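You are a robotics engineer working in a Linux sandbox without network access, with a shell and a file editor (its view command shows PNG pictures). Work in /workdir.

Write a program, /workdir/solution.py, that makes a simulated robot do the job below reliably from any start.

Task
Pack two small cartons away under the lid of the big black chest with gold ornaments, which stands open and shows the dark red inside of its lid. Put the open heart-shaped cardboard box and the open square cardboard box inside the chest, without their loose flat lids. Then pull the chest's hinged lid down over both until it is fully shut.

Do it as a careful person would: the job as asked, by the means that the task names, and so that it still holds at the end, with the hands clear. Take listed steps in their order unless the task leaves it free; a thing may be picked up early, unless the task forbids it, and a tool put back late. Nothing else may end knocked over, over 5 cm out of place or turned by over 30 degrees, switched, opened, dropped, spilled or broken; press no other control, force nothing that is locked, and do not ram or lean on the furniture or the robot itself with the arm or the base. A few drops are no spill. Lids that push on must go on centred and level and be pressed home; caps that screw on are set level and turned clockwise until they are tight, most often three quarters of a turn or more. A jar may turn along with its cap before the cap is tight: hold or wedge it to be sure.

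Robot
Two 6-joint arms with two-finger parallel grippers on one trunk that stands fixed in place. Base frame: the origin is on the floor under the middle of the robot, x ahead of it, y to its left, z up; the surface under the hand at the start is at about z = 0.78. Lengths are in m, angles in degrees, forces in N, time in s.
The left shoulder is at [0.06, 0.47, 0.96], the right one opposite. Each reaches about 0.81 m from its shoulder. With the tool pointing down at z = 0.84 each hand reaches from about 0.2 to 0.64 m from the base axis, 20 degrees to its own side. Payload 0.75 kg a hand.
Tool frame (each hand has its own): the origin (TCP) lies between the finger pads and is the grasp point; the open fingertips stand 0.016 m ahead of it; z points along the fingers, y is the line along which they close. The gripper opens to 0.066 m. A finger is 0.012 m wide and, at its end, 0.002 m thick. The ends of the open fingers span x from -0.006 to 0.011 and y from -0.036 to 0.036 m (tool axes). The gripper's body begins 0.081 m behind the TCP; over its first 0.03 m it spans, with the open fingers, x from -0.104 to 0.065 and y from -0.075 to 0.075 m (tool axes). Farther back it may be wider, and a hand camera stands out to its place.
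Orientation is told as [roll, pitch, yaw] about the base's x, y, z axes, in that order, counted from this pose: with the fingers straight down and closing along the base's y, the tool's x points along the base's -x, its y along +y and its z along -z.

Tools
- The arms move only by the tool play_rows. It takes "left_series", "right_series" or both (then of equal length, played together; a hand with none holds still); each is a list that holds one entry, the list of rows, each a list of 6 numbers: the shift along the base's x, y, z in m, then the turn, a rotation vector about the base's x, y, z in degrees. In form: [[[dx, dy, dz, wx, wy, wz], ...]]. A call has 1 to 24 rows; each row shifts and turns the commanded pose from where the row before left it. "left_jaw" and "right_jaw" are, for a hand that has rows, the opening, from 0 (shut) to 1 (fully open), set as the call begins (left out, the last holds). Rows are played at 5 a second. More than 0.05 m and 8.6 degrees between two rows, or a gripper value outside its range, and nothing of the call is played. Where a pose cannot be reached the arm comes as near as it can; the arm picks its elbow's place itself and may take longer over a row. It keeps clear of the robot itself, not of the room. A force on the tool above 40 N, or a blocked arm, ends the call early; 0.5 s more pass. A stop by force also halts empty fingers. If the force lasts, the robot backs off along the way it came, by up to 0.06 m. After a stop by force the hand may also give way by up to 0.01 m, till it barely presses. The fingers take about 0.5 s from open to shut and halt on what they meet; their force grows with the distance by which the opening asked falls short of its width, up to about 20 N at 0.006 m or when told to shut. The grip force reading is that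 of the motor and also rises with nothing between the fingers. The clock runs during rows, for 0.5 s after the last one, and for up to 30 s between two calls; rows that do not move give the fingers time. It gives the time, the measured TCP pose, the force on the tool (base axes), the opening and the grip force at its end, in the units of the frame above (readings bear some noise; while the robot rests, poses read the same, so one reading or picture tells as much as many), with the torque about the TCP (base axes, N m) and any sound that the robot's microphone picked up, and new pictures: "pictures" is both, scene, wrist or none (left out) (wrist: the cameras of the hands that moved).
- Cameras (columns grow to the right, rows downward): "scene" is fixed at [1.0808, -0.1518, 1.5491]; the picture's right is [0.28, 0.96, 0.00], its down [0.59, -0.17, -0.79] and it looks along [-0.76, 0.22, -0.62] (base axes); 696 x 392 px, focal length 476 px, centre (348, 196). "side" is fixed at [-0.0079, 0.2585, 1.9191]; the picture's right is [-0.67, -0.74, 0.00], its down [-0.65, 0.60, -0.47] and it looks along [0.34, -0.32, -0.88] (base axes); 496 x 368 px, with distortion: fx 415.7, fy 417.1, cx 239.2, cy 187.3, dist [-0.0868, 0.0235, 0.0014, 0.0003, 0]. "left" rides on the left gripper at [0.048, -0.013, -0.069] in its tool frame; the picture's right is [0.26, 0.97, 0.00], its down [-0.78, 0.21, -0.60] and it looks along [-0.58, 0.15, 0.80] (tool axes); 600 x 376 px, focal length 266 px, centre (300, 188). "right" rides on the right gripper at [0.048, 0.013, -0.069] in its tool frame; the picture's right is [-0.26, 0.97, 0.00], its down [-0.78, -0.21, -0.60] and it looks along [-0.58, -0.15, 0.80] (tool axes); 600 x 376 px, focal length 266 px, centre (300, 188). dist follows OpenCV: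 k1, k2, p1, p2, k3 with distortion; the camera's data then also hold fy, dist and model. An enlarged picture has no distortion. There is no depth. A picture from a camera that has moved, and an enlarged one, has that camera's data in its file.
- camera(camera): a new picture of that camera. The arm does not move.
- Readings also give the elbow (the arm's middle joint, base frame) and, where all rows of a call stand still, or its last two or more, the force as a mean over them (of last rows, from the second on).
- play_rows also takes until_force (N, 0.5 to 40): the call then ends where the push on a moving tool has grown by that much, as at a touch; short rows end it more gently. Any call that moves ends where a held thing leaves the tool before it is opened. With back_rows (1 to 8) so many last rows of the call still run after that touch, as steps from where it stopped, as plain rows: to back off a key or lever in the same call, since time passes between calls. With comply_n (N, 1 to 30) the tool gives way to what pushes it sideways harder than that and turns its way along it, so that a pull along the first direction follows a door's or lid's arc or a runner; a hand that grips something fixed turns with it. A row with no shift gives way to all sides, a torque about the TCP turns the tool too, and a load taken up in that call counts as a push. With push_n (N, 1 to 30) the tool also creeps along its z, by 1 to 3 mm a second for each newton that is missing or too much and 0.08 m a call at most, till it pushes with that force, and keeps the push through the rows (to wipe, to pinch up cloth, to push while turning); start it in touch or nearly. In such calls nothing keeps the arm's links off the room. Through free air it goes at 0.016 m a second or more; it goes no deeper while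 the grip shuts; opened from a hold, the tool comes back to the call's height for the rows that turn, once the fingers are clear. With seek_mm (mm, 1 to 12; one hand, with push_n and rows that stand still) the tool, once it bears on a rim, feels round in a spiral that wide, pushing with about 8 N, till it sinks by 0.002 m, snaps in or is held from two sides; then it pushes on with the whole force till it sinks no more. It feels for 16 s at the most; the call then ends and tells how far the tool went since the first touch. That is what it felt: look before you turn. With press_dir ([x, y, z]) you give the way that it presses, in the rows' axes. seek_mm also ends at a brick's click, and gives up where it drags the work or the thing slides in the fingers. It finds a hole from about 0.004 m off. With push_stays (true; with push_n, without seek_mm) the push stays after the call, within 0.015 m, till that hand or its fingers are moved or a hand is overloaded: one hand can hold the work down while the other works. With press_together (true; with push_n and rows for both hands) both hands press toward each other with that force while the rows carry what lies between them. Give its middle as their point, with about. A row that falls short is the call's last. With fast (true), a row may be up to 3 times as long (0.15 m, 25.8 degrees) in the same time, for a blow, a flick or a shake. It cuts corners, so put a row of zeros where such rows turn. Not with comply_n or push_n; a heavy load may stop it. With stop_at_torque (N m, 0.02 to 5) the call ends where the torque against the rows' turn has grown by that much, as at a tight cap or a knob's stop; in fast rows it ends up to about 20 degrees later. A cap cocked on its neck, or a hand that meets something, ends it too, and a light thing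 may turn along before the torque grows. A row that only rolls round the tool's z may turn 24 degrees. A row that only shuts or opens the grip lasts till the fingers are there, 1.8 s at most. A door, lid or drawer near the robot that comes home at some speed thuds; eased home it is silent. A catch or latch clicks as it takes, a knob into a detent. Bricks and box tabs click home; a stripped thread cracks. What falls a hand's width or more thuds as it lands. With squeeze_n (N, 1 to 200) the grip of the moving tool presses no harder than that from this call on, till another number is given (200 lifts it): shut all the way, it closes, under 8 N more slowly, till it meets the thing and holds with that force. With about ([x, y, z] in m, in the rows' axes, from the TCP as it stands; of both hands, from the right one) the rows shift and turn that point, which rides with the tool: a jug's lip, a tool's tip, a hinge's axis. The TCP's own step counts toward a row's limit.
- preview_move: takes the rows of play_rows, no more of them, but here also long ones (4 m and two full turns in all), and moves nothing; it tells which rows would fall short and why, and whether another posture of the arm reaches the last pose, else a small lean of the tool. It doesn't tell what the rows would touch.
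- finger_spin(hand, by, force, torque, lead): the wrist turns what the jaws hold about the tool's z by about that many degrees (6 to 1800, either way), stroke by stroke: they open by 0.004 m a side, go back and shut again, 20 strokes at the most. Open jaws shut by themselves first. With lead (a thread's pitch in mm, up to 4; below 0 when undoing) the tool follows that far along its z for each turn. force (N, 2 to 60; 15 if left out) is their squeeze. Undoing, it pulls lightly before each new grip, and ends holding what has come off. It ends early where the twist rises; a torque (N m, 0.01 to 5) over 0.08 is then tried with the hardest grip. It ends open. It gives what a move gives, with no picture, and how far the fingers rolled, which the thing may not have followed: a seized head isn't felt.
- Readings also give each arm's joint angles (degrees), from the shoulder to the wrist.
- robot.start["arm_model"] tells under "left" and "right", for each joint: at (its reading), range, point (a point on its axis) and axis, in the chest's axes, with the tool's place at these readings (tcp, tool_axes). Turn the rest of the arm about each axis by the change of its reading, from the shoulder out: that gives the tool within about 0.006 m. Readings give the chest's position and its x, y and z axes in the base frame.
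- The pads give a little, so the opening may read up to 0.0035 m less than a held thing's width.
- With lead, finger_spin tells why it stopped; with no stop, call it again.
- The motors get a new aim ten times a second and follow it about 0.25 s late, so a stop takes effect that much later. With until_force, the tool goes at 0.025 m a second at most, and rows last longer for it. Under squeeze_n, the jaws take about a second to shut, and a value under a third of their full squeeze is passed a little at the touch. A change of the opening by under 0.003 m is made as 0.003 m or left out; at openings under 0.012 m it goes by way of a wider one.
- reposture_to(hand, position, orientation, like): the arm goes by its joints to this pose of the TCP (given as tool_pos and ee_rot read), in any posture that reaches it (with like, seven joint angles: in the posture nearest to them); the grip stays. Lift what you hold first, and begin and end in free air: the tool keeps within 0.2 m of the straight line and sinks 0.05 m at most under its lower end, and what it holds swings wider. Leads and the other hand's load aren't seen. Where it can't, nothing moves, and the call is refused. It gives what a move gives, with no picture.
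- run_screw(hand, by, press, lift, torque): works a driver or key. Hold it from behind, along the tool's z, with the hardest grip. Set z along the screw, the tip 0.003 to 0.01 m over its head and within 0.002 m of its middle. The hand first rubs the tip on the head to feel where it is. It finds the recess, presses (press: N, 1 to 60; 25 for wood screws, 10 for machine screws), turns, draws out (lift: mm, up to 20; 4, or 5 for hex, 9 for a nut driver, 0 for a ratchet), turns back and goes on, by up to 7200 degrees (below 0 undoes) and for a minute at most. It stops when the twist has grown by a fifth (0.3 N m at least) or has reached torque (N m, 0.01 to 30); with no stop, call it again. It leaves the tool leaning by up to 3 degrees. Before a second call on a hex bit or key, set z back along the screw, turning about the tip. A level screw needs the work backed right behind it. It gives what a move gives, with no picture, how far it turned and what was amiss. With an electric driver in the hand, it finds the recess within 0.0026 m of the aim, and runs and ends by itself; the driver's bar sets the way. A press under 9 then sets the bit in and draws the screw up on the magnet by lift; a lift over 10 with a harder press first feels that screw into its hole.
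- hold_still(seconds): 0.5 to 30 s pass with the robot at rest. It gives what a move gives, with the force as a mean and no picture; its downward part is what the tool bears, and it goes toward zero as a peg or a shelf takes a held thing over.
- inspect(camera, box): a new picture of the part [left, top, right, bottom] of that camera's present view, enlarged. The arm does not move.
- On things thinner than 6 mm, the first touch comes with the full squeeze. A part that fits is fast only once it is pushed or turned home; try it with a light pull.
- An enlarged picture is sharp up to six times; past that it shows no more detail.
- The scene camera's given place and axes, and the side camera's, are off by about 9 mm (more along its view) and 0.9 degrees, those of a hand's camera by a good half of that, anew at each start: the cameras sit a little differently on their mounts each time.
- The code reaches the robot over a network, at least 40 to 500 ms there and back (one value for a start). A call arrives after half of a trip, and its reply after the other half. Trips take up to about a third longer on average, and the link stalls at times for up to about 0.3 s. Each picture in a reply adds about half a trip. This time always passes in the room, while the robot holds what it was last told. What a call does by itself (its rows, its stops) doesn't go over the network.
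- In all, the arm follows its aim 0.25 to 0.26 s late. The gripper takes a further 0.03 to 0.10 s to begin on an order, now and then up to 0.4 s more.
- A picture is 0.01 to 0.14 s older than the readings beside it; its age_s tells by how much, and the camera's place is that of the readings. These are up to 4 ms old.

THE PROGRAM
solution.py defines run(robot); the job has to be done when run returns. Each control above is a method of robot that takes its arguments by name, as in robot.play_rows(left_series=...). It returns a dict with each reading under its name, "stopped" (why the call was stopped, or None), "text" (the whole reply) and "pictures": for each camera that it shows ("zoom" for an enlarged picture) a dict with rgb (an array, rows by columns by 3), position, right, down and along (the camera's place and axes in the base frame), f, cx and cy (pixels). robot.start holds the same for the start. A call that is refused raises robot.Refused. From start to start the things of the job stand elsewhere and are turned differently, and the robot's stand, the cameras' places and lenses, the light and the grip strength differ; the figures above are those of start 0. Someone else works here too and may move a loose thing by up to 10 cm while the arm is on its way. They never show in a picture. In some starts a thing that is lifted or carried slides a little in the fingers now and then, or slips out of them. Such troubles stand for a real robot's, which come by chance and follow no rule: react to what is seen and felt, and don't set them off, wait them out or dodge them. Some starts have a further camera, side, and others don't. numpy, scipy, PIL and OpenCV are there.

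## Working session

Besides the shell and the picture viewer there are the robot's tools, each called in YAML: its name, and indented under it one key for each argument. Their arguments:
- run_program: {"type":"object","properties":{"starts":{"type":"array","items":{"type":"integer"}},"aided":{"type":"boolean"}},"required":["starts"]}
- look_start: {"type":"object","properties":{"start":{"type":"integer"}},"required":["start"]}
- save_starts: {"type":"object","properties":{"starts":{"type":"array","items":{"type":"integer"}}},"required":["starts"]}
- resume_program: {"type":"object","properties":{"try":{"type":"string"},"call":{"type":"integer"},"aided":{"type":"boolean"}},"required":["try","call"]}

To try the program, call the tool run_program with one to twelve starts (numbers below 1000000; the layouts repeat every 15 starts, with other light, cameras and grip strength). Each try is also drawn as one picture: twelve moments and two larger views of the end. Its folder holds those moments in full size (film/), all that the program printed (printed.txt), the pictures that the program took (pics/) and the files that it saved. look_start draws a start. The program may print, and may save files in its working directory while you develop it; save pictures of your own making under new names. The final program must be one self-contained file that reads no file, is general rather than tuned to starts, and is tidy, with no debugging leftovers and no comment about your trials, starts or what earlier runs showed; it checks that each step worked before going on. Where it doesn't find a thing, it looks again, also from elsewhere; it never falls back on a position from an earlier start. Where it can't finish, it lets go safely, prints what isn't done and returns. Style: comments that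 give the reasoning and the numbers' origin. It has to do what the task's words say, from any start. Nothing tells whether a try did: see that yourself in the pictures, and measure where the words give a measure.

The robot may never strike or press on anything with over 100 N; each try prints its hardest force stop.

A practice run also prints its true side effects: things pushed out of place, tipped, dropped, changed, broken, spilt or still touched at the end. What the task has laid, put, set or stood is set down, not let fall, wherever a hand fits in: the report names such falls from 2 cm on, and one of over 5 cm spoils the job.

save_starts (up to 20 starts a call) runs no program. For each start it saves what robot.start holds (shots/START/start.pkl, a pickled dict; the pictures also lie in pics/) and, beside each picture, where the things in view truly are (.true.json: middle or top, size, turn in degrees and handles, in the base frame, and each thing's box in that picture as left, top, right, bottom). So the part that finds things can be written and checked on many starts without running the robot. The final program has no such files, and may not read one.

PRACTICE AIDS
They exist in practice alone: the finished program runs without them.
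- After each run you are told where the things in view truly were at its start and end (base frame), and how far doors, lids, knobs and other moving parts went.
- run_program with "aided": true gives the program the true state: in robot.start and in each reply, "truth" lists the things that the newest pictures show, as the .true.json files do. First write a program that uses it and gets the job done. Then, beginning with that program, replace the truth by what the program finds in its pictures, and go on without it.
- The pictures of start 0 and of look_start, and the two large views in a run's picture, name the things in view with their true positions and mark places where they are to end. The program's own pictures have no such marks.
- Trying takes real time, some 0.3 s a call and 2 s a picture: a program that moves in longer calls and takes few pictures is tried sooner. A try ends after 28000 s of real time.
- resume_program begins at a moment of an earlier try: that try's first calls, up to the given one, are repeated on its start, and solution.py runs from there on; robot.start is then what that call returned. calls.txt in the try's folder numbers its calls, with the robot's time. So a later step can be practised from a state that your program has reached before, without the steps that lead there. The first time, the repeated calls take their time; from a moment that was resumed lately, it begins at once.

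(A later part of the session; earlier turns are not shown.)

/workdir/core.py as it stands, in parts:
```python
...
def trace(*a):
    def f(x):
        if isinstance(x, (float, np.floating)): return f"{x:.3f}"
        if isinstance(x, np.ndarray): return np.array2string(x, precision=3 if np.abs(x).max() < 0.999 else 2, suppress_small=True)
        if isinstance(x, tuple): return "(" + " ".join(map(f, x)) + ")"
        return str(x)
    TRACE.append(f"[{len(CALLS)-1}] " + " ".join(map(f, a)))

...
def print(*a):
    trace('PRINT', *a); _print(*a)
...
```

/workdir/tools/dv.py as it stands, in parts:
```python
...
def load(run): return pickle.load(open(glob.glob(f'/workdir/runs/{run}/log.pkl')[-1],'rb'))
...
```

```bash
cd /workdir && cat parts/60_job.py
```

```text
# ---------------------------------------------------------------------------
# The job
# ---------------------------------------------------------------------------

# The part of the table that is searched, as middle and half size: all that the hands reach.
TABLE_AREA = ((0.42, 0.0), (0.22, 0.50))
# How far the fingertips go down a wall, each with what it counts against a plan, as
# clearance. 22 mm stops 3.5 mm short of the heart's floor and outlasts two long
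# slides; less is taken only where the hand needs the height over the chest's rim.
HOLDS = ((0.022, 0.0), (0.017, 0.002), (0.012, 0.007))
SHORT_HOLD = 0.008      # with less, one more slide may take the carton out of the fingers
HOPELESS = -0.008       # the merit of a plan that has no clearance left
PINCH_JAW = 0.40        # 26 mm: over 10 mm of room on both sides of a wall
RELEASE_JAW = 0.20      # 13 mm: lets go without the fingers' backs nearing anything
EMPTY = 0.0004          # shut fingers read 0, and about 1 mm with a wall between their soft pads
CARRY_HEIGHT = 0.14     # of a carton's bottom: 4 cm over the rim, for the arm's sag and a slide

Plan = namedtuple("Plan", "merit arm grip")


class Job:
    def __init__(self, robot):
        self.belief = belief = Belief()
        self.arms = [Arm(robot, name, side, belief.state[belief.hand_slot(side)])
                     for name, side in (("left", 1), ("right", -1))]
        self.chest = Chest(belief, 12)
        # The heart is pinched on one of its two straight sides, near its centre of weight.
        (x, y), (dx, dy) = HEART_HALF[2:4].mean(0), HEART_HALF[3] - HEART_HALF[2]
        slope = np.arctan2(dy, dx)
        self.cartons = [
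            Carton("heart-shaped box", belief, 16, HEART_OUTLINE, 0.028, (0, len(HEART_HALF) - 1),
                   [(x, y, slope), (-x, y, -slope)], np.arange(0, 360, 12) * DEG),
            Carton("square box", belief, 19, SQUARE_OUTLINE, 0.035, range(4),
                   [(0.036 * np.sin(a), -0.036 * np.cos(a), a) for a in np.arange(4) * 90 * DEG],
                   np.arange(0, 90, 9) * DEG)]

    # -- Seeing ---------------------------------------------------------------

    def sight(self, arm, thing, span, guess=None, z=None):
        """Fits a thing to a hand's view, leaving out what the chest or the hand's load hides."""
        screens = [self.chest.faces(self.chest.place, TABLE_Z)] if thing is not self.chest else []
        if arm.load:
            screens.append(apply(arm.pose @ arm.load.held, arm.load.shape.faces))
        return self.belief.sighting(arm, thing, screens, span, guess, z)

    def track_chest(self, arm, share=0.2, lid_angles=(np.nan,)):
        """Fits the chest where it is believed to be, its lid at the believed angle or one of these.

        Tells whether it is there, or None if less than this share of its rim is in sight.
        """
        sightings = [self.sight(arm, self.chest, 30 if np.isnan(angle) else 60, (np.nan, np.nan, np.nan, angle))
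                     for angle in lid_angles]
        best = max(sightings, key=lambda s: s.support)
        trace("track chest", best.support, best.seen, best.state[self.belief.hand_slot(arm.side)] * np.r_[[1000] * 3, [1 / DEG] * 3], best.state[12:14], best.state[14:16] / DEG)
        if best.seen < share:
            return None
        if best.support > GOOD_FIT:
            self.belief.accept(best)
        return best.support > GOOD_FIT

    def spot_chest(self, arm, lid_angles=(LID_OPEN,)):
        """Searches a view for the chest, standing anywhere with its front toward the robot."""
        shape = self.chest.shape
        guesses = sweep(arm.look(), arm.camera, shape.edges[shape.key], grid((0.45, 0), (0.18, 0.30), 0.006),
                        np.arange(-40, 41, 4) * DEG, TABLE_Z, 2, 4)
        sightings = [self.sight(arm, self.chest, 20, (*guess, angle)) for guess in guesses for angle in lid_angles]
        best = max(sightings, key=lambda s: (s.support - CHANCE) * s.seen, default=None)
        trace("spot chest", *[(s.support, s.seen) for s in sightings])
        if best is None or best.support < 0.6 or best.seen < 0.4:
            return False
        self.belief.accept(best)
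        self.chest.found = True
        return True

    def spot_carton(self, arm, carton, area=TABLE_AREA):
        """Searches a view for a carton that stands in this area, on the table or in the chest."""
        view, camera = arm.look(), arm.camera
        places = grid(*area, 0.004)
        local = np.abs(apply(inverse(self.chest.pose), np.c_[places, np.zeros(len(places))])[:, :2])
        # No carton's middle comes nearer than 3 cm to a wall.
        levels = ((TABLE_Z, (local > np.add(OUTER_WALL, 0.025)).any(1)),
                  (TABLE_Z + CHEST_FLOOR, (local < np.subtract(OPENING, 0.025)).all(1)))
        # The nearer the camera, the more pixels lie between two places of the grid.
        slack = int(np.clip(round(0.002 * view.focal / (camera[2, 3] - TABLE_Z - carton.height)), 1, 5))
        patch = np.c_[grid((0, 0), (0.018, 0.018), 0.012), np.full(16, carton.height)]
        best, best_merit = None, 0.1        # a quarter of the rim has to fit well, or half of it fairly
        for z, allowed in levels:
            if not allowed.any():
                continue
            # Cardboard is yellower than most of the table: only the yellowest places are tried.
            points = np.c_[places[allowed], np.full(allowed.sum(), z)][:, None] + patch
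            free = sample(view.free, view.pixels(camera, points))
            yellow = (ochre(view, camera, points) * free).sum(1) / (free.sum(1) + 3)
            likely = places[allowed][np.argsort(-yellow)[:2000]]
            guesses = sweep(view, camera, carton.shape.edges[carton.key], likely, carton.yaws, z, slack, 3)
            if np.linalg.norm(places[allowed] - carton.place[:2], axis=1).min() < 0.004:
                guesses.append(carton.place.copy())
            for guess in guesses:
                sighting = self.sight(arm, carton, 6 + 3 * slack, guess, z)
                seen_from = nudged(view.reading, sighting.state[self.belief.hand_slot(arm.side)]) @ arm.mount
                glow = carton.rim_glow(view, seen_from, upright(*sighting.state[carton.slot], z))
                merit = (sighting.support - CHANCE) * sighting.seen
                trace("  carton", sighting.state[carton.slot], z, sighting.support, sighting.seen, glow)
                if sighting.support > 0.58 and glow > 0.15 and merit > best_merit:
                    best, best_merit = (sighting, z), merit
        if best is None:
            return False
        self.belief.accept(best[0])
        carton.z, carton.found = best[1], True
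        return True

    def measure_load(self, arm):
        """Measures how the carton sits in the fingers, and gives how far they reach down its wall."""
        carton, view = arm.load, arm.look()
        if arm.opening < EMPTY:
            raise Mishap(f"the {carton.name} has slipped out of the fingers")

        def fit(slide, looseness):
            # Between the pads it slides toward the tips and swings in their plane, and does little else.
            spread = looseness * np.array([0.0012, 0.0007, 0.002, 1 * DEG, 3 * DEG, 1.5 * DEG])
            shape, held = carton.shape, frame((0, 0, slide)) @ carton.held
            shown = in_sight(apply(held, shape.edges.mean(1)), arm.mount[:3, 3], apply(held, shape.faces))

            def project(view, change):
                return view.pixels(arm.mount, apply(frame(change[:3], change[3:]) @ held, shape.edges[shown]))

            change, _, support = align([view], project, np.diag(spread ** 2), 24 * looseness)
            # With edges lost in shadow a wrong fit can do as well as the right one, but needs more change.
            merit = rating(support, carton.key, shown)[0] - 0.005 * ((change / spread) ** 2).sum()
            return merit, frame(change[:3], change[3:]) @ held

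        # If shadows spoil every fit the last measurement stands, as the fingers still feel the wall.
        for looseness in (1, 3):
            merit, held = max((fit(slide, looseness) for slide in (0, 0.004, 0.008, 0.012)), key=lambda pair: pair[0])
            trace("load", (held @ inverse(carton.held))[:3, 3] * 1000, rotation_of(held @ inverse(carton.held)) / DEG, merit, 0.0, arm.opening)
            if merit > GOOD_FIT:
                carton.held = held
                break
        return carton.height - apply(inverse(carton.held), (0, 0, TIP_Z))[2]

    # -- Getting about ----------------------------------------------------------

    def obstacles(self, but=None):
        blocks = chest_blocks(self.chest.pose, self.chest.lid_angle) if self.chest.found else []
        return blocks + [c.block() for c in self.cartons if c.found and c is not but]

    def room(self, arm, poses):
        """The least clearance of the hand and its load at these poses."""
        points = hand_points(FULL_OPENING if arm.load is None else 0.0)
        if arm.load:
            points = np.r_[points, apply(arm.load.held, arm.load.hull)]
        return clearance(np.concatenate([apply(pose, points) for pose in poses]), self.obstacles(arm.load))

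    def travel(self, arm, goal, jaw=None, look=False):
        """Goes to a pose in free air: straight if that keeps 3 cm clear, else higher and nearer the robot.

        Only one hand at a time is away from its parking place.
        """
        for other in self.arms:
            if other is not arm and not self.parked(other) and not np.allclose(goal, self.park_pose(arm)):
                self.travel(other, self.park_pose(other), jaw=1.0)
        start = arm.pose

        def aside(pose, height, back):
            return frame((-back, 0, max(0.0, TABLE_Z + height - pose[2, 3]))) @ pose

        ways = [[goal]] + [[aside(start, height, 0), aside(start, height, back), aside(goal, height, back),
                            aside(goal, height, 0), goal]
                           for back in (0, 0.05, 0.10) for height in (0.18, 0.24, 0.32)]
        wanted = min(0.03, self.room(arm, [start, goal]) - 0.001)
        best, most = None, -np.inf
        for way in ways:
            poses = [arm.eased(pose, start, goal) for a, b in zip([start] + way, way) for pose in arm.route(a, b)]
            room = self.room(arm, poses)
            if room > most:
                best, most = poses, room
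            if room >= wanted:
                break
        trace("travel", arm.name, goal[:3, 3], len(best), most, wanted)
        if most < min(wanted, 0.01):
            raise Mishap(f"the {arm.name} hand has no clear way")
        arm.move(best, jaw, look)

    def park_pose(self, arm):
        return tool_pose(0.28, arm.side * 0.45, TABLE_Z + 0.34)

    def parked(self, arm):
        return np.linalg.norm(arm.pose[:3, 3] - self.park_pose(arm)[:3, 3]) < 0.06

    def viewpoints(self, arm, point, distance, ahead):
        """Poses from which the camera shows a point, so far ahead of the fingers' direction."""
        target = arm.mount[:3, 3] + distance * np.array([-np.sin(ahead), 0, np.cos(ahead)])
        poses = []
        for swing in np.array([0, 30, -30, 60, -60]) * DEG:
            for lean in np.array([0, 10, -10, 20, 30]) * DEG:
                yaw = 0.7 * arm.heading(point) + swing * arm.side
                pose = tool_pose(*point, yaw=yaw) @ frame(rotation=(0, -lean, 0)) @ frame(-target)
                if arm.reaches(pose) and arm.stretch(pose) < EASY_REACH and self.room(arm, [pose]) > 0.04:
                    poses.append(pose)
                    break
        return poses

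    # -- Finding things -----------------------------------------------------------

    def hover(self, x, y, height, lean, yaw, jaw):
        """Both hands look from mirrored poses high over the table, leant forward and turned inward (degrees)."""
        poses = {arm: tool_pose(x, arm.side * y, TABLE_Z + height, 0, -lean * DEG, -arm.side * yaw * DEG)
                 for arm in self.arms}
        play({arm: arm.rows_to([pose]) + [STILL] * 3 for arm, pose in poses.items()}, jaw, look=True)

    def calibrate(self):
        """The fingers are as dark as the chest, so they are also shown against the table's two ends."""
        views = {arm: [arm.view] for arm in self.arms}
        for place in ((0.22, 0.42, 0.32, -8, 0), (0.20, 0.34, 0.34, 0, -35), (0.26, 0.46, 0.34, 0, 30)):
            self.hover(*place, jaw=1.0)
            for arm in self.arms:
                views[arm].append(arm.view)
        if not all([arm.calibrate(views[arm]) for arm in self.arms]):
            raise Mishap("a hand's camera does not show its fingers")

    def survey(self):
        """Finds the chest, and whichever cartons show."""
        # High up and leaning forward, with the fingers shut, a camera sees its half of the table.
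        for x, y, lean, yaw in ((0.21, 0.18, 16, 15), (0.26, 0.20, 22, 0), (0.20, 0.30, 20, 30), (0.18, 0.15, 8, 0)):
            self.hover(x, y, 0.39, lean, yaw, jaw=0.0)
            for arm in self.arms:
                if not (self.chest.found and self.track_chest(arm)):
                    self.spot_chest(arm)
            if self.chest.found:
                break
        if not self.chest.found:
            raise Mishap("the open chest was not found")
        for arm, carton in itertools.product(self.arms, self.cartons):
            if not carton.found:
                self.spot_carton(arm, carton, self.own_half(arm))

    @staticmethod
    def own_half(arm):
        (x, y), (half_x, half_y) = TABLE_AREA
        return (x, y + arm.side * (half_y / 2 - 0.05)), (half_x, half_y / 2 + 0.05)

    def inspect_chest(self, arm, lid_angles=(LID_OPEN,)):
        """Looks at the whole chest between the open fingers, which sets this hand's error right."""
        for pose in self.viewpoints(arm, apply(self.chest.pose, (0, 0, CHEST_TOP)), 0.36, 30 * DEG)[:3]:
            self.travel(arm, pose, jaw=1.0, look=True)
            if self.track_chest(arm, 0.2, lid_angles) or self.spot_chest(arm, lid_angles):
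                return
        raise Mishap("the chest is not seen")

    def search(self, carton):
        """Looks for a carton: twice round the place where it was last seen, then in the chest and all over the table."""
        spots = [self.chest.place[:2]] + list(grid((0.40, 0), (0.08, 0.32), 0.16))
        if carton.place.any():
            last = carton.place[:2].copy()
            spots = [last] * 2 + sorted(spots, key=lambda spot: np.linalg.norm(spot - last))
        for count, spot in enumerate(spots):
            arm = min(self.arms, key=lambda arm: np.linalg.norm(arm.shoulder[:2] - spot))
            point, chest = np.r_[spot, TABLE_Z + 0.03], self.chest.faces(self.chest.place, TABLE_Z)
            poses = [pose for pose in self.viewpoints(arm, point, 0.36, 17 * DEG)
                     if in_sight(point[None], (pose @ arm.mount)[:3, 3], chest).all()]
            if poses:
                self.travel(arm, poses[count % 2 % len(poses)], jaw=1.0, look=True)
                self.track_chest(arm)
                if self.spot_carton(arm, carton):
                    return
        raise Mishap(f"the {carton.name} was not found")

    # -- Planning -------------------------------------------------------------------

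    @staticmethod
    def strain(arm, pose):
        """Near full stretch the hand is less exact, which counts as up to 4 mm less clearance."""
        return 0.12 * max(0.0, arm.stretch(pose) - EASY_REACH)

    def placing(self, arm, carton, held):
        """Where in the chest a carton that is held like this had best stand.

        Gives the merit (the clearance, less small penalties) and the carton's pose in the chest.
        """
        chest = self.chest.pose
        blocks = self.obstacles(carton)
        if not any(other.inside for other in self.cartons if other is not carton):
            # The half of the floor on the other arm's side stays free for the other carton.
            blocks.append((chest, (-1, min(0, -arm.side), 0), (1, max(0, -arm.side), 0.01)))
        hand, grip = hand_points(RELEASE_JAW * FULL_OPENING), inverse(held)
        options = []
        for (x, y), yaw in itertools.product(grid((0, 0), (0.045, 0.048), 0.012), np.arange(0, 360, 15) * DEG):
            stand = upright(x, y, yaw, CHEST_FLOOR)
            if arm.stretch(chest @ stand @ grip) <= REACH:
                options.append((min(clearance(apply(chest @ stand, carton.hull), blocks), 0.011), stand))
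        best = (HOPELESS, None)
        for room, stand in sorted(options, key=lambda option: -option[0]):
            if room <= max(best[0], 0.002):
                break
            # At full stretch the hand only clears the rim if it stops 4 mm short of the floor.
            for gap in (0.0, 0.004):
                pose = chest @ raised(stand, gap) @ grip
                if arm.reaches(pose):
                    # Rolled round, the camera would look away from the chest.
                    penalty = 0.002 * abs(arm.wrist_angles(pose)[1]) + 0.75 * gap + self.strain(arm, pose)
                    merit = min(room, clearance(apply(pose, hand), blocks)) - penalty
                    best = max(best, (merit, raised(stand, gap)), key=lambda option: option[0])
        return best

    def pick_merit(self, arm, carton, grip):
        pose = carton.pose @ grip
        if not arm.reaches(pose):
            return -np.inf
        room = clearance(apply(pose, hand_points(PINCH_JAW * FULL_OPENING)), self.obstacles(carton))
        # The table's clutter begins behind the cartons, so a wall that faces the robot is better.
        beyond = pose[0, 3] - carton.place[0] + 0.036
        return min(room - 0.003, 0.012) - 0.03 * beyond - 0.001 * abs(arm.wrist_angles(pose)[1]) - self.strain(arm, pose)

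    def plan(self, carton):
        """Chooses arm, wall and lean for the most room both at the pick and in the chest.

        The open hand is too narrow for either carton, so it pinches one wall. It may
        lean along that wall, which extends the reach and lifts parts of the hand.
        """
        best = Plan(HOPELESS, None, None)
        leans = np.array([0, 6, -6, 12, -12, 20, -20]) * DEG
        for (hold, penalty), lean, arm, flip in itertools.product(HOLDS, leans, self.arms, (0, np.pi)):
            penalty += 0.008 * abs(lean)
            grips = [upright(x, y, direction, carton.height - hold) @ tool_pose(0, WALL / 2, 0, yaw=flip)
                     @ frame(rotation=(0, lean, 0)) @ frame((0, 0, -TIP_Z)) for x, y, direction in carton.walls]
            merit, grip = max(((self.pick_merit(arm, carton, g), g) for g in grips), key=lambda pair: pair[0])
            if merit - penalty > best.merit:
                merit = min(merit, self.placing(arm, carton, inverse(grip))[0]) - penalty
                best = max(best, Plan(merit, arm, grip), key=lambda plan: plan.merit)
        if best.arm is None:
            raise Mishap(f"no hand has room to take the {carton.name}")
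        trace("plan", best.arm.name, best.merit, best.grip[:3, 3], np.arccos(-best.grip[2, 2]) / DEG)
        return best

    # -- Packing --------------------------------------------------------------------

    def pick(self, carton):
        """Pinches a wall and lifts the carton. Returns the arm that holds it."""
        _, arm, grip = self.plan(carton)
        self.inspect_chest(arm)
        self.spot_carton(arm, carton, (carton.place[:2], (0.04, 0.04)))
        _, arm, grip = self.plan(carton)
        self.travel(arm, arm.above(carton.pose @ grip, 0.11), jaw=PINCH_JAW)
        # Someone may move the carton meanwhile, so it is looked at till the fingertips are just over its rim.
        for height in (0.08, 0.05, 0.03):
            arm.glide(arm.above(carton.pose @ grip, height), 0.004, 0.04)
            before = carton.pose
            if not self.spot_carton(arm, carton, (carton.place[:2], (0.02, 0.02))):
                carton.found = False
                raise Mishap(f"the {carton.name} is no longer where it was")
            # The square looks the same after a quarter turn.
            period = carton.yaws[-1] + carton.yaws[1]
            carton.place[2] += period * round((yaw_of(before) - carton.place[2]) / period)
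            shift = difference(carton.pose, before)
            trace("shift", shift[:3] * 1000, shift[5] / DEG, self.pick_merit(arm, carton, grip))
            if abs(shift[5]) > 15 * DEG or self.pick_merit(arm, carton, grip) < -0.003:
                raise Mishap(f"the {carton.name} has been moved")
        if np.linalg.norm(shift[:2]) > 0.003:
            arm.glide(arm.above(carton.pose @ grip, height), 0.003)
        arm.glide(carton.pose @ grip)
        trace("at grip", difference(carton.pose @ grip, arm.pose)[:3] * 1000, difference(carton.pose @ grip, arm.pose)[3:] / DEG)
        arm.set_jaw(0.0)
        if not EMPTY < arm.opening < 2 * WALL:
            carton.found = False
            raise Mishap(f"the fingers missed the {carton.name}")
        arm.load, carton.held, carton.found = carton, inverse(grip), False
        for height in (0.04, CARRY_HEIGHT):
            arm.glide(arm.above(carton.pose @ inverse(carton.held), height), 0.02, 0.06)
            if self.measure_load(arm) < SHORT_HOLD:
                raise Mishap(f"the {carton.name} has slid too far down the fingers")
        return arm

    def set_down(self, arm, stand, heights):
        """Lowers the load onto stand(), measuring it at these heights as it may slide, and lets go."""
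        carton = arm.load

        def aim(height):
            return arm.above(stand() @ inverse(carton.held), height)

        for height in heights:
            arm.glide(aim(height), 0.004)
            self.measure_load(arm)
        arm.glide(aim(0.0))
        trace("at floor", difference(aim(0), arm.pose)[:3] * 1000, difference(aim(0), arm.pose)[3:] / DEG)
        if arm.pose[2, 3] > aim(0.015)[2, 3]:
            raise Mishap(f"the {carton.name} does not come down")
        arm.set_jaw(RELEASE_JAW)
        placed = arm.pose @ carton.held
        arm.load = None
        carton.place[:] = *placed[:2, 3], yaw_of(placed)
        arm.glide(arm.above(arm.pose, 0.12), 0.02, 0.03)

    def put(self, arm):
        """Carries the carton over the chest by the shortest way and sets it on its floor."""
        carton = arm.load
        merit, stand = self.placing(arm, carton, carton.held)
        if stand is None:
            raise Mishap(f"there is no room for the {carton.name}")
        trace("placing", merit, stand[:3, 3], yaw_of(stand) / DEG)

        def aim(height):
            return arm.above(self.chest.pose @ stand @ inverse(carton.held), height)

        self.travel(arm, aim(CARRY_HEIGHT - CHEST_FLOOR), look=True)
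        self.measure_load(arm)
        # Fingers and load leave little of the chest in sight, but enough to tell if it has been moved.
        if self.track_chest(arm, 0.08) is False:
            raise Mishap("the chest is not where it was")
        arm.glide(aim(CHEST_TOP + 0.01), 0.004)
        self.measure_load(arm)
        self.track_chest(arm, 0.08)
        self.set_down(arm, lambda: self.chest.pose @ stand, (0.04, 0.014))
        self.track_chest(arm, 0.08)
        self.spot_carton(arm, carton, (carton.place[:2], (0.02, 0.02)))

    def recover(self, arm):
        """After a mishap: brings the hand into free air, and what it holds back to where it stood."""
        carton = arm.load
        if carton is None and arm.pose[2, 3] > TABLE_Z + 0.16:
            return
        # A plain move to just above where the hand is ends any pressing.
        if carton is None:
            arm.set_jaw(max(arm.jaw, RELEASE_JAW))
        arm.move([arm.above(arm.pose, 0.03)])
        if carton and arm.opening < EMPTY:
            carton.place[:2] = (arm.pose @ carton.held)[:2, 3]
            arm.load = None
        elif carton:
            above = arm.above(carton.pose @ inverse(carton.held), CARRY_HEIGHT)
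            if np.linalg.norm(above[:2, 3] - arm.pose[:2, 3]) > 0.03:
                arm.glide(arm.above(arm.pose, above[2, 3] - arm.pose[2, 3]), 0.02, 0.03)
                self.travel(arm, above)
            self.set_down(arm, lambda: carton.pose, (0.014,))
        if arm.pose[2, 3] < TABLE_Z + 0.16:
            arm.glide(arm.above(arm.pose, TABLE_Z + 0.18 - arm.pose[2, 3]), 0.02, 0.03)

    def pack(self, carton):
        for _ in range(6):
            try:
                for arm in self.arms:
                    self.recover(arm)
                if not carton.found:
                    self.search(carton)
                if carton.inside:
                    return
                self.put(self.pick(carton))
            except Mishap as mishap:
                print(f"Trying again: {mishap}.")
        raise Mishap(f"the {carton.name} could not be packed")

    def pack_both(self):
        """Packs the cartons, till a last look into the chest shows both of them there."""
        for _ in range(3):
            for carton in self.cartons:
                self.pack(carton)
            arm = min(self.arms, key=lambda arm: np.linalg.norm(arm.pose[:2, 3] - self.chest.place[:2]))
            self.inspect_chest(arm)
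            for carton in self.cartons:
                carton.found = self.spot_carton(arm, carton, (carton.place[:2], (0.02, 0.02)))
            for carton in self.cartons:
                if not carton.found:
                    self.search(carton)
            if all(carton.inside for carton in self.cartons):
                print("Both boxes stand in the chest.")
                return
        raise Mishap("the boxes do not stay in the chest")
```

```bash
cd /workdir && cat parts/70_lid.py parts/90_dev.py build.py; cat tools/health.py; cat parts/20_shapes.py | head -5; ls; ls tools; ls runs 2>/dev/null | tail -20
```

```text
    # -- The lid ----------------------------------------------------------------------

    def lid_grip(self, arm, angle, depth, tilt, under):
        """The tool pose, from the arm's own side, with the open fingers astride the lid.

        The lower fingertip is depth inside the lid's side edge and so far under its
        plate, and the fingers point down at the lid's plane by tilt.
        """
        s = arm.side
        sideways = np.eye(4)
        sideways[:3, :3] = np.array([(-1, 0, 0), (0, 0, -s), (0, -s, 0)]).T
        tip = frame((-LID_GRIP_RADIUS, s * (LID_HALF_WIDTH - depth), -under), (s * tilt, 0, 0))
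        return lid_frame(self.chest.pose, angle) @ tip @ sideways @ frame((0, -s * FULL_OPENING / 2, -TIP_Z))

    def straddle_lid(self, arm):
        """Brings the open fingers astride the standing lid from its side."""
        angle = self.chest.lid_angle
        # Coming from in front keeps the hand off the things that stand behind the chest.
        self.travel(arm, self.lid_grip(arm, angle - 25 * DEG, -0.09, 0, LID_PLAY), jaw=1.0)
        self.travel(arm, self.lid_grip(arm, angle, -0.07, 0, LID_PLAY), look=True)
        # Lying sideways, the hand is up to 2 cm from where it is read, so it is measured anew, twice.
        for depth in (-0.03, PULL_DEPTH):
            if not self.track_chest(arm, 0.1):
                raise Mishap("the chest is not seen from the side")
            arm.glide(self.lid_grip(arm, self.chest.lid_angle, depth, 0, LID_PLAY), 0.003)

    def lower_lid(self, arm):
        """Pulls the lid forward till it rests on the lower finger, lowers it and slips that finger out."""
        start = self.chest.lid_angle / DEG
        for degrees in [d for d in (start - 4, 90, 80, 70, 60, 50, 40, 30, 20, 12) if d <= start - 4]:
            # The hinge holds the lid down to about 70 degrees. From there on the upper finger is idle.
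            share = np.clip((60 - degrees) / 40, 0, 1)
            depth = PULL_DEPTH + share * (REST_DEPTH - PULL_DEPTH)
            pose = self.lid_grip(arm, degrees * DEG, depth, share * REST_TILT, LID_PLAY * (degrees > 60))
            arm.shift_to(pose)
            trace("lid", degrees, difference(pose, arm.pose)[:3] * 1000, difference(pose, arm.pose)[3:] / DEG)
            if degrees in (50, 30, 12):
                self.track_chest(arm, 0.05, [(degrees + 1) * DEG])
        # The rest is one move without corrections: these would press the finger onto the
        # rim, where it drags the chest along. The lid slides down its slope as it leaves.
        way = [self.lid_grip(arm, 0, depth, REST_TILT, -height)
               for depth, height in ((REST_DEPTH, RIM_GAP + 0.005), (0.004, RIM_GAP), (-0.004, RIM_GAP))]
        arm.shift_to(*way, step=0.002)
        trace("lid out", difference(way[-1], arm.pose)[:3] * 1000, arm.opening)
        arm.glide(self.lid_grip(arm, 0, -0.07, REST_TILT, -0.03), 0.02)

    def leave_lid(self, arm):
        """Draws a hand that lies sideways back along its fingers till they are clear of the lid."""
        if arm.pose[2, 2] > -0.6 and self.room(arm, [arm.pose]) < 0.02:
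            arm.move([raised(arm.pose, 0.02) @ frame((0, 0, -0.09))])

    def close_lid(self):
        """Closes the lid with the nearer hand, till a look from above shows it shut."""
        arm = min(self.arms, key=lambda arm: arm.stretch(self.lid_grip(arm, LID_OPEN, PULL_DEPTH, 0, LID_PLAY)))
        for _ in range(4):
            try:
                self.leave_lid(arm)
                self.inspect_chest(arm, LID_RESTS)
                if self.chest.shut:
                    print("The lid is shut.")
                    return
                self.straddle_lid(arm)
                self.lower_lid(arm)
            except Mishap as mishap:
                print(f"Trying again: {mishap}.")
        raise Mishap("the lid could not be shut")

    def withdraw(self, arm):
        """Sets down what a hand holds and takes it clear of everything."""
        self.leave_lid(arm)
        self.recover(arm)
        self.travel(arm, self.park_pose(arm), jaw=1.0)


LID_GRIP_RADIUS = 0.15
LID_PLAY = 0.012
PULL_DEPTH = 0.036
REST_DEPTH = 0.018
REST_TILT = 22 * DEG
RIM_GAP = 0.004
LID_RESTS = (0.0, 80 * DEG, LID_OPEN)


def run(robot):
    job = Job(robot)
    try:
        job.calibrate()
        job.survey()
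        job.pack_both()
        job.close_lid()
    except (Mishap, robot.Refused) as trouble:
        print(f"Giving up: {trouble}.")
        for carton in job.cartons:
            if not carton.inside:
                print(f"Not done: the {carton.name} is not known to be in the chest.")
        print("Not done: the lid is not known to be shut.")
    for arm in job.arms:
        try:
            job.withdraw(arm)
        except (Mishap, robot.Refused) as trouble:
            print(f"The {arm.name} hand stays where it is: {trouble}.")


TRACE = []
CALLS = []
def trace(*a):
    def f(x):
        if isinstance(x, (float, np.floating)): return f"{x:.3f}"
        if isinstance(x, np.ndarray): return np.array2string(x, precision=3 if np.abs(x).max() < 0.999 else 2, suppress_small=True)
        if isinstance(x, tuple): return "(" + " ".join(map(f, x)) + ")"
        return str(x)
    TRACE.append(f"[{len(CALLS)-1}] " + " ".join(map(f, a)))

class _Log:
    def __init__(s, robot):
        s.r = robot; s.Refused = robot.Refused; s.start = robot.start; CALLS[:] = [('start', {}, robot.start)]
    def __getattr__(s, n):
        f = getattr(s.r, n)
        def g(**k):
            o = f(**k); CALLS.append((n, k, o))
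            if 'heard' in o['text']: trace('HEARD', o['text'][o['text'].index('heard'):][:60].replace('\n', ' '))
            if o['stopped']: trace('STOPPED', o['stopped'])
            return o
        return g

_run, _print = run, print
def print(*a):
    trace('PRINT', *a); _print(*a)
def run(robot):
    import pickle
    try: _run(_Log(robot))
    finally:
        if type(robot).__name__ != 'Replay':
            pickle.dump(CALLS, open('log.pkl', 'wb')); open('trace.txt', 'w').write('\n'.join(TRACE) + '\n')
import sys,glob,re
P=sorted(p for p in glob.glob('/workdir/parts/[1-8]*.py') if 'arm0' not in p)
s=''.join(open(p).read() for p in P)
open('/workdir/core.py','w').write(s+open('/workdir/parts/90_dev.py').read())
if 'final' in sys.argv:
    s=''.join(l for l in s.splitlines(True) if not re.match(r'\s*trace\(',l))
    open('/workdir/solution.py','w').write(s)
else: open('/workdir/solution.py','w').write(open('/workdir/core.py').read())
from dv import *
import os,re
num=lambda s:[float(x) for x in re.findall(r'-?\d+\.?\d*',s)]
for run in sorted(os.listdir('/workdir/runs')):
    if not any(run.startswith(a) for a in sys.argv[1:]): continue
    L=load(run); T=open(f'/workdir/runs/{run}/trace.txt').read(); g=lambda p:[num(x) for x in re.findall(r'\] '+p+r' (.*)',T)]
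    cal=[v[-1] for v in g('calibrate')]; ld=np.array(g('load')); gr=np.array(g('at grip')); fl=np.array(g('at floor')); tr=np.array([v[:2] for v in g('track chest')]); lo=g('lid out')
    F=max(np.linalg.norm(o[h+'_contact_force']) for n,k,o in L[1:] for h in('left','right')); Fz=max(o[h+'_contact_force'][2] for n,k,o in L[6:] for h in('left','right'))
    print(run.split('start')[1],'cal',min(cal),'load',ld[:,6].min(),'slides',[round(z) for z in ld[:,2] if z>2],'grip',np.abs(gr[:,:3]).max().round(1),'floor',np.abs(fl[:,:3]).max().round(1),'chest',tr[tr[:,1]>.08,0].min(),tr[-1,0],'F',round(F),Fz,'plan',[round(v[0]*1000) for v in g('placing')],'room',min(v[-2] for v in g('travel')),'out',lo and round(lo[-1][2]),'thud',T.count('thud'))
# ---------------------------------------------------------------------------
# Wire frames: the edges that a thing shows and the faces that hide edges.
# ---------------------------------------------------------------------------

def pieces(corners, length, closed=False):
__pycache__
build.py
core.py
core0.py
devlib.py
out
parts
pics
runs
shots
solution.py
start0
tools
vis.py
blur.py
calls.py
cam0.py
cases.py
chestfit.py
dv.py
ed.py
errmodel.py
errreg.py
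evl.py
fingerfit.py
fitlid.py
fitlid2.py
fstat.py
grab.py
grid.py
health.py
heart.py
mont.py
ov0.py
pics.py
refit.py
replay.py
slides.py
summ.py
tall.py
tbox.py
tbox2.py
tcal.py
tchest.py
tload.py
tplan.py
tplan2.py
tr.py
tside.py
017_start61
017_start62
017_start63
017_start66
017_start67
017_start68
017_start69
017_start70
018_start63
018_start68
018_start71
018_start72
018_start73
018_start74
019_start73
019_start75
019_start76
019_start77
019_start78
019_start79
```

```bash
cd /workdir && cp -r parts out/parts_019 && cat tools/ed.py tools/tr.py tools/calls.py tools/pics.py tools/dv.py && python tools/tr.py 019_start76 | cut -c1-170 | grep -v "  carton" | head -90
```

```text
def sub(path,a,b):
    path='/workdir/parts/'+path; s=open(path).read(); assert s.count(a)==1,(path,a,s.count(a)); open(path,'w').write(s.replace(a,b))
def between(path,a,b,new):
    """replaces from the start of a up to (not including) b"""
    path='/workdir/parts/'+path; s=open(path).read(); assert s.count(a)==1,(path,a,s.count(a)); i=s.index(a); j=len(s) if b is None else s.index(b,i); open(path,'w').write(s[:i]+new+s[j:])
"""tr.py RUN [from to] [pattern]: the trace without its routine lines"""
import sys,re,glob
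a,b=(int(sys.argv[2]),int(sys.argv[3])) if len(sys.argv)>3 else (0,9999)
pat=sys.argv[4] if len(sys.argv)>4 else (sys.argv[2] if len(sys.argv)==3 else None)
for l in open(glob.glob(f'/workdir/runs/*{sys.argv[1]}/trace.txt')[-1]):
    m=re.match(r'\[(\d+)\] (.*)',l)
    if not m or not a<=int(m[1])<=b: continue
    t=m[2]
    if pat:
        if re.search(pat,t): print(re.sub(r' +',' ',l.rstrip())[:150])
        continue
    if t.startswith('  carton'): continue
    if t.startswith('load'):
        v=[float(x) for x in re.findall(r'-?\d+\.\d*',t)]
        if max(map(abs,v[:6]))<1 and v[6]>0.62: continue
    print(re.sub(r' +',' ',l.rstrip())[:150])
from dv import *
import core; from core import nudged,difference,DEG
L=load(sys.argv[1]); a,b=int(sys.argv[2]),int(sys.argv[3]); cmd={h:reading(L[0][2],h) for h in('left','right')}
for i in range(1,min(b+1,len(L))):
    n,k,o=L[i]; hs=[h for h in('left','right') if h+'_series' in k]
    for h in hs:
        before=cmd[h]
        for r in k[h+'_series'][0]: cmd[h]=nudged(cmd[h],np.r_[r[:3],np.array(r[3:])*DEG])
        if o['stopped']: cmd[h]=reading(o,h)
    if i>=a:
        d=difference(cmd[h],reading(o,h)); f=lambda x,p=0:' '.join(f'{v:.{p}f}' for v in x)
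        print(i,h[0],len(k[h+'_series'][0]),'p',f(np.array(o[h+'_tool_pos'])*1000,1),'| ask',f((cmd[h]-before)[:3,3]*1000),'| lag',f(d[:3]*1000),'/',f(d[3:]/DEG,1),'| F',f(o[h+'_contact_force']),'| w',o[h+'_gripper_width'],('| q '+f(o[h+'_joint angles'])) if 'q' in sys.argv else '')
"""pics.py RUN from to [scale] [cols] : wrist pictures of these calls"""
from dv import *
L=load(sys.argv[1]); a,b=int(sys.argv[2]),int(sys.argv[3]); sc=float(sys.argv[4]) if len(sys.argv)>4 else 0.7
ims=[label(base(p['rgb'],sc,0.55),f'{i} {h[0]}') for i in range(a,min(b+1,len(L))) for h,p in L[i][2].get('pictures',{}).items() if h in('left','right')]
import os
if os.path.exists('/workdir/out/m1.png'): os.remove('/workdir/out/m1.png')
sheet(ims,int(sys.argv[5]) if len(sys.argv)>5 else 4)
import sys,pickle,time; sys.path.insert(0,'/workdir')
import numpy as np, cv2
from devlib import truth
def base(rgb,scale=1.5,gamma=0.6):
    im=(255*(rgb[...,::-1]/255)**gamma).astype(np.uint8); return cv2.resize(im,None,fx=scale,fy=scale,interpolation=cv2.INTER_CUBIC)
def lines(im,ends,sup=None,scale=1.5,col=(0,255,0)):
    for k,(a,b) in enumerate(ends):
        if np.abs(np.r_[a,b]).max()>3000: continue
        c=col
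        if sup is not None:
            if np.isnan(sup[k]): continue
            c=col if sup[k]>0.3 else (255,0,255)
        a,b=a+0.2*(b-a),a+0.8*(b-a)
        cv2.line(im,tuple((((a+.5)*scale-.5)*16).astype(int)),tuple((((b+.5)*scale-.5)*16).astype(int)),c,1,cv2.LINE_AA,4)
    return im
def outline(im,free):
    m=cv2.resize((free<0.5).astype(np.uint8),im.shape[1::-1],interpolation=cv2.INTER_NEAREST)
    cv2.drawContours(im,cv2.findContours(m,cv2.RETR_LIST,cv2.CHAIN_APPROX_SIMPLE)[0],-1,(255,255,0),1); return im
def sheet(ims,cols,path='/workdir/out/m1.png'):
    H=max(i.shape[0] for i in ims);W=max(i.shape[1] for i in ims); rows=(len(ims)+cols-1)//cols
    M=np.zeros((rows*H,cols*W,3),np.uint8)
    for k,i in enumerate(ims): M[k//cols*H:k//cols*H+i.shape[0],k%cols*W:k%cols*W+i.shape[1]]=i
    cv2.imwrite(path,M)
def label(im,t): cv2.putText(im,str(t),(3,14),0,0.5,(0,255,255),1); return im
import glob,json
from scipy.spatial.transform import Rotation as _R
def reading(o,h):
    T=np.eye(4); T[:3,:3]=_R.from_euler('xyz',o[h+'_ee_rot'],degrees=True).as_matrix(); T[:3,3]=o[h+'_tool_pos']; return T@np.diag([-1.,1,-1,1])
def campose(p):
    T=np.eye(4); u,_,vt=np.linalg.svd(np.array([p['right'],p['down'],p['along']]).T); T[:3,:3]=u@vt; T[:3,3]=p['position']; return T
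def load(run): return pickle.load(open(glob.glob(f'/workdir/runs/{run}/log.pkl')[-1],'rb'))
def layout(n):
    T={}
    for f in glob.glob(f'/workdir/shots/{n%15}/pics/*.true.json'):
        for t in json.load(open(f))['things']:
            if 'centre' in t: T[t['name']]=t
    return T
[3] calibrate [-6.56 -0.4 17.44] 0.902
[3] calibrate [-2.25 -1.42 -0.94] 0.916
[4] spot chest (0.768 1.000) (0.364 0.899) (0.769 1.000) (0.768 1.000)
[4] track chest 0.724 0.709 [-2.21 -2. -1.7 -0.03 0.85 4.6 ] [ 0.421 -0.002] [ 0.53 101.55]
[4] plan left 0.006 [-0.023 -0.012 0.021] 0.000
[4] travel right [ 0.28 -0.45 1.12] 10 0.301 0.030
[5] travel left [0.28 0.12 1.11] 6 0.220 0.030
[6] track chest 0.749 0.785 [ 3.41 3.23 -2.44 2.76 -0.19 -2.15] [ 0.421 -0.003] [ 0.55 101. ]
[6] plan left 0.006 [-0.023 -0.012 0.021] 0.000
[6] travel left [0.327 0.261 0.911] 22 0.088 0.030
[10] shift [4.47 5.55 0. ] 1.406 0.010
[13] shift [-0.106 0.007 0. ] -0.187 0.010
[16] shift [0.254 0.049 0. ] 0.120 0.010
[18] at grip [ 1.25 -0.09 0.78] [-0.276 -0.009 -0.047]
[22] load [-0.61 0.2 -1.1 ] [-0.46 -0.18 -1.72] 0.584 0.000 0.001
[26] load [-0.052 0.04 0.447] [ 0.298 -0.014 -0.21 ] 0.553 0.000 0.001
[26] placing 0.006 [0.027 0.048 0.006] -30.000
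[26] travel left [0.422 0.046 0.94 ] 8 0.038 0.030
[27] load [-0.021 0.002 -0.213] [-0.042 0.106 0.118] 0.596 0.000 0.001
[27] track chest 0.824 0.101 [ 2.83 3.21 -2.21 2.17 -0.23 -1.53] [ 0.421 -0.003] [ 0.63 101.01]
[30] load [ 0.02 0.016 -0.026] [-0.023 -0.013 -0.062] 0.619 0.000 0.001
[30] track chest 0.881 0.038 [ 2.98 3.21 -1.41 2.01 -0.73 -1.6 ] [ 0.421 -0.003] [ 0.64 101.01]
[35] load [-0.026 0.05 0.305] [ 0.332 -0.012 -0.085] 0.581 0.000 0.001
[38] load [-0.018 -0.026 0.001] [ 0.012 -0.041 0.07 ] 0.604 0.000 0.001
[40] at floor [-0.56 0.695 -0.376] [0.113 0.158 0.045]
[47] track chest 0.779 0.127 [ 1.19 -0.04 -2.48 3.08 -0.76 -1.89] [ 0.421 -0.001] [ 0.99 100.98]
[51] plan right 0.008 [-0.035 0. 0.033] 0.000
[51] travel left [0.28 0.45 1.12] 18 0.071 0.030
[52] travel right [ 0.29 -0.11 1.09] 12 0.202 0.030
[53] track chest 0.634 0.785 [ 0.06 -3.23 2.33 0.95 1.02 4.87] [ 0.421 -0.001] [ 0.97 101.69]
[53] plan right 0.008 [-0.035 0. 0.033] 0.000
[53] travel right [ 0.444 -0.233 0.923] 17 0.088 0.030
[57] shift [-5.02 -4.06 0. ] 0.825 0.010
[60] shift [0.165 0.111 0. ] 0.209 0.010
[63] shift [-0.323 0.358 0. ] 0.058 0.010
[65] at grip [ 0.078 -0.116 0.871] [ 0.028 0.055 -0.163]
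[69] load [-0.04 0.05 -2.1 ] [ 0.343 -0.084 0.176] 0.779 0.000 0.001
[73] placing 0.009 [-0.033 -0.036 0.006] 165.000
[73] travel right [ 0.422 -0.045 0.951] 31 0.035 0.030
[75] load [ 0.44 -0.11 3.87] [-0.15 1.74 -0.04] 0.850 0.000 0.001
[75] track chest 0.824 0.139 [-1.02 -1.31 1.52 1.45 0.07 4.63] [ 0.421 -0.001] [ 0.93 101.67]
[78] track chest 0.895 0.177 [-1.11 -0.66 0.55 1.32 -0.43 4.38] [ 0.421 -0.001] [ 0.94 101.68]
[88] at floor [-1.1 -0.21 -0.64] [-0.122 0.081 0.098]
[95] track chest 0.839 0.304 [-1.15 -0.43 0.51 0.85 -0.38 4.48] [ 0.421 -0.001] [ 0.92 101.69]
[95] travel right [ 0.29 -0.11 1.09] 8 0.071 0.030
[96] track chest 0.640 0.734 [-1.55 -2.63 1.64 1.05 0.86 4.36] [ 0.421 -0.001] [ 0.48 101.59]
[96] PRINT Both boxes stand in the chest.
[96] travel right [ 0.28 -0.45 1.12] 12 0.195 0.030
[97] travel left [0.28 0.12 1.11] 12 0.220 0.030
[98] track chest 0.742 0.823 [ 1.53 3.14 -3.03 2.76 -0.38 -1.83] [ 0.421 -0.002] [ 0.85 100.76]
[98] travel left [0.5 0.21 1.03] 33 0.090 0.030
[100] travel left [0.56 0.19 1.02] 5 0.070 0.030
[101] track chest 0.694 0.481 [-5.64 -6.05 -0.43 0.5 -2.77 -2.05] [ 0.421 -0.002] [ 1.03 100.34]
[104] track chest 0.708 0.367 [-5.49 -5.8 -0.52 0.61 -2.87 -1.99] [ 0.421 -0.002] [ 0.99 100.23]
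[109] lid 96.229 [-4.7 1.2 16.25] [-0.18 -1.38 -0.25]
[110] lid 90 [-3.35 -0.58 4.12] [-0.091 -0.591 0.274]
[111] lid 80 [ 1.79 0.87 -4.01] [0.303 0.337 0.662]
[112] lid 70 [ 0.59 -0.28 -2.75] [ 0.436 -0.039 0.56 ]
[113] lid 60 [ 1.04 -0.14 -1.18] [0.539 0.276 0.176]
[114] lid 50 [-0.937 0.317 -0.361] [ 0.226 -0.113 -0.156]
[115] track chest 0.561 0.051 [-6.82 -5.84 0.06 -0.51 -3.13 -2.3 ] [ 0.421 -0.001] [ 1.09 50.22]
[116] lid 40 [ 0.902 -0.278 -0.397] [ 0.225 -0.079 0.731]
[117] lid 30 [ 0.769 -0.462 -0.971] [0.282 0.218 0.108]
[118] track chest 0.660 0.038 [-7.12 -5.81 -0.41 -0.62 -2.75 -2.4 ] [ 0.421 -0.001] [ 1.1 31.53]
[119] lid 20 [ 0.643 -0.129 -0.97 ] [0.704 0.426 0.173]
[120] lid 12 [ 0.94 -0.931 0.901] [-0.138 0.007 -0.124]
[121] track chest 0.671 0.139 [-5.84 -7.25 0.07 -0.59 -2.12 -3. ] [ 0.421 -0.001] [ 1.08 13.71]
[124] HEARD heard: thud
[124] lid out [ 0.79 1.51 -4.71] 0.066
[128] travel left [0.28 0.12 1.11] 17 0.039 0.030
[129] track chest 0.723 0.354 [ 1.28 1.12 -1.46 3.02 0.03 -1.53] [ 0.421 -0.001] [1.27 0.24]
[129] PRINT The lid is shut.
[129] travel left [0.28 0.45 1.12] 11 0.180 0.030
[130] travel right [ 0.28 -0.45 1.12] 1 0.361 0.030
```

```bash
cd /workdir && ls runs/019_start76 && sed -n 20,28p runs/019_start76/calls.txt | cut -c1-200 && python - <<'E'
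import sys; sys.path.insert(0,'tools')
from dv import *
L=load('019_start76'); print(L[26][2]['text']); print(L[26][2].keys())
import glob,re
s=set()
for f in glob.glob('runs/*/trace.txt'):
    for l in open(f):
        if 'STOPPED' in l: s.add(l.split('STOPPED')[1].strip())
print(s)
E
cat > solution.py <<'E'
import numpy as np
def run(robot):
    def show(tag, r):
        print(tag, r['stopped'], r['left_tool_pos'], r['left_ee_rot'], r['left_gripper_width'], r['time'])
    show('start', dict(robot.start, stopped=None))
    Z=[0.0]*6
    r=robot.play_rows(left_series=[[Z]*8], left_jaw=0.0, squeeze_n=1); show('soft', r)
    for k in range(6):
        rows=[[0,0,0.08,0,0,0],[0,0,-0.08,0,0,0]]*4
        r=robot.play_rows(left_series=[rows], fast=True); show('shake', r)
        if r['stopped']:
            print(r['text']); break
    r=robot.play_rows(left_series=[[Z]*4]); show('still', r)
    for d in (0.03,-0.03,0.03,-0.03):
        r=robot.play_rows(left_series=[[[0,0,d,0,0,0],Z,Z]]); show('step', r)
E
```

```text
calls.txt
film
film.png
log.pkl
pics
printed.txt
solution.py
trace.txt
20 68.6 s play_rows
21 70.2 s play_rows
22 71.2 s play_rows
23 73.3 s play_rows
24 76.0 s play_rows
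25 77.3 s play_rows
26 78.3 s play_rows
27 81.6 s play_rows
28 83.5 s play_rows
time: 78.3
left_tool_pos: [0.3291, 0.2604, 0.9426]
left_ee_rot: [-1.5, 2.3, 86.1]
left_contact_force: [-0.2, 1.5, -10.5]
left_mean force: [-0.49, -0.05, -9.87]
left_ft_torque: [-0.16, -0.43, 0.01]
left_gripper_width: 0.001
left_finger_force: 33.2
left_joint angles: [37.3, -0.6, 0.0, 113.8, 1.2, 64.2, 122.9]
left_elbow: [0.105, 0.436, 1.261]
right_tool_pos: [0.2797, -0.4504, 1.1249]
right_ee_rot: [0.5, -0.8, -4.3]
right_contact_force: [-1.0, -0.4, -0.1]
right_mean force: [-1.31, -0.22, -0.31]
right_ft_torque: [0.02, -0.01, 0.02]
right_gripper_width: 0.066
right_finger_force: 0.1
right_joint angles: [4.8, -25.3, 0.0, 102.3, 0.4, 102.3, 9.2]
right_elbow: [-0.014, -0.4758, 1.2569]
left joints allow a turn about the tool's z of: [290.0, -50.0]
chest position: [0.0, -0.0001, 0.9599]
chest axes: [[1.0, 0.0, 0.0], [0.0, 1.0, 0.0], [0.0, 0.0, 1.0]]
dict_keys(['stopped', 'text', 'time', 'left_tool_pos', 'left_ee_rot', 'left_contact_force', 'left_mean force', 'left_ft_torque', 'left_gripper_width', 'left_finger_force', 'left_joint angles', 'left_elbow', 'right_tool_pos', 'right_ee_rot', 'right_contact_force', 'right_mean force', 'right_ft_torque', 'right_gripper_width', 'right_finger_force', 'right_joint angles', 'right_elbow', "left joints allow a turn about the tool's z of", 'chest position', 'chest axes', 'pictures'])
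{'stopped in row 7 (left hand): the held thing left the tool; the commanded pose is now the measured one', 'stopped in row 3 (right hand): the force on the tool passed its limit at 40 N (the readings are from after the stop); the commanded pose is now the measured one', 'stopped in row 3 (left hand): the force on the tool passed its limit at 40 N (the readings are from after the stop); the commanded pose is now the measured one'}
```

resume_program:
  try: "019_start76"
  call: 26
  aided: true

```text
start 76: the program ran to its end; ended at 103 s after 12 calls; force stops 0; side effects: heart box is still touched; picture: runs/020_start76/film.png
truly, at the start (base frame, m): heart box middle [0.351, 0.254, 0.794], turned -45.0 degrees; black chest top [0.42, 0.0, 0.786], turned -90.0 degrees; square box middle [0.465, -0.21, 0.797], turned 38.0 degrees; black chest lid middle [0.558, 0.0, 0.973], turned to 100.0 degrees (shut 0.0, open 100.0); black chest middle [0.42, 0.0, 0.83], turned -90.0 degrees
truly, at the end (base frame, m): heart box middle [0.355, 0.251, 0.951], turned -45.0 degrees; black chest top [0.42, 0.0, 0.786], turned -90.0 degrees; square box middle [0.465, -0.21, 0.797], turned 38.0 degrees; black chest lid middle [0.558, 0.0, 0.973], turned to 100.0 degrees (shut 0.0, open 100.0); ink pad middle [0.54, 0.325, 0.787], turned -90.0 degrees; black chest middle [0.42, 0.0, 0.83], turned -90.0 degrees; rubber stamp middle [0.61, 0.305, 0.814], turned -90.0 degrees; pot lid middle [0.631, 0.404, 0.814], turned -90.0 degrees; palette middle [0.55, 0.495, 0.786], turned -87.0 degrees; black paint pot middle [0.631, 0.404, 0.798], turned -90.0 degrees; blank film middle [0.365, -0.61, 0.78], its own corners [[0.47, -0.462, 0.78], [0.26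, -0.462, 0.78], [0.26, -0.758, 0.78], [0.47, -0.759, 0.78]], 100% lying open; ink pad lid middle [0.69, 0.185, 0.783], turned 0.0 degrees; rose sculpture middle [0.778, 0.302, 0.849], turned -90.0 degrees; power key middle [0.55, -0.632, 0.831], slid to -0.0 (shut 0.0, open 0.002)
truly, parts that move: black chest lid turns from 0 (shut) to 100 (open) degrees: 100 at the start, 100 to 100 on the way, 100 at the end; power key slides from 0 (shut) to 2 (open) mm: -0 at the start, -0 to -0 on the way, -0 at the end
start None [0.3292, 0.2607, 0.9427] [-1.5, 2.3, 86.1] 0.001 78.3
soft None [0.3292, 0.2603, 0.9439] [-1.6, 2.4, 85.7] 0.0019 80.9
shake None [0.3313, 0.2582, 0.9598] [-3.2, 3.4, 85.7] 0.0019 83.3
shake None [0.332, 0.26, 0.961] [-3.2, 3.4, 85.7] 0.0019 85.7
shake None [0.3309, 0.2586, 0.9596] [-3.2, 3.4, 85.7] 0.0019 88.1
shake None [0.3333, 0.2564, 0.96] [-3.2, 3.5, 85.6] 0.0019 90.5
shake None [0.3308, 0.2591, 0.961] [-3.2, 3.4, 85.7] 0.0019 92.9
shake None [0.3322, 0.2584, 0.9621] [-3.2, 3.4, 85.7] 0.0019 95.3
still None [0.3315, 0.259, 0.9591] [-3.1, 3.4, 85.7] 0.0019 96.9
step None [0.3296, 0.2602, 0.9748] [-1.3, 2.3, 85.7] 0.0019 98.3
step None [0.3322, 0.2589, 0.959] [-3.2, 3.4, 85.6] 0.0019 99.7
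step None [0.3304, 0.2602, 0.9737] [-1.4, 2.3, 85.6] 0.0019 101.1
step None [0.3315, 0.2592, 0.9577] [-3.1, 3.4, 85.7] 0.0019 102.5
```

```bash
cd /workdir && grep -l "held thing left" runs/*/trace.txt; for f in $(grep -l "held thing left" runs/*/trace.txt); do grep -v "  carton" $f | grep -B8 -A14 "held thing left" | cut -c1-170; done
```

```text
runs/014_start30/trace.txt
[33] track chest 0.731 0.177
[33] spot chest (0.368 0.304) (0.364 0.278) (0.309 0.380) (0.183 0.582)
[33] PRINT Trying again: the chest is not seen.
[33] travel left [ 0.22 -0.    1.1 ] 12 0.190 0.030
[34] track chest 0.693 0.215
[34] spot chest (0.273 0.481) (0.264 0.582) (0.316 0.468) (0.168 0.570)
[34] travel left [0.27 0.09 1.1 ] 6 0.200 0.030
[35] HEARD heard: thud stopped in row 7 (left hand): the held thing lef
[35] STOPPED stopped in row 7 (left hand): the held thing left the tool; the commanded pose is now the measured one
[35] PRINT Trying again: a move was stopped (stopped in row 7 (left hand): the held thing left the tool; the commanded pose is now the measured one).
[35] PRINT Not done: the heart-shaped box could not be packed.
```

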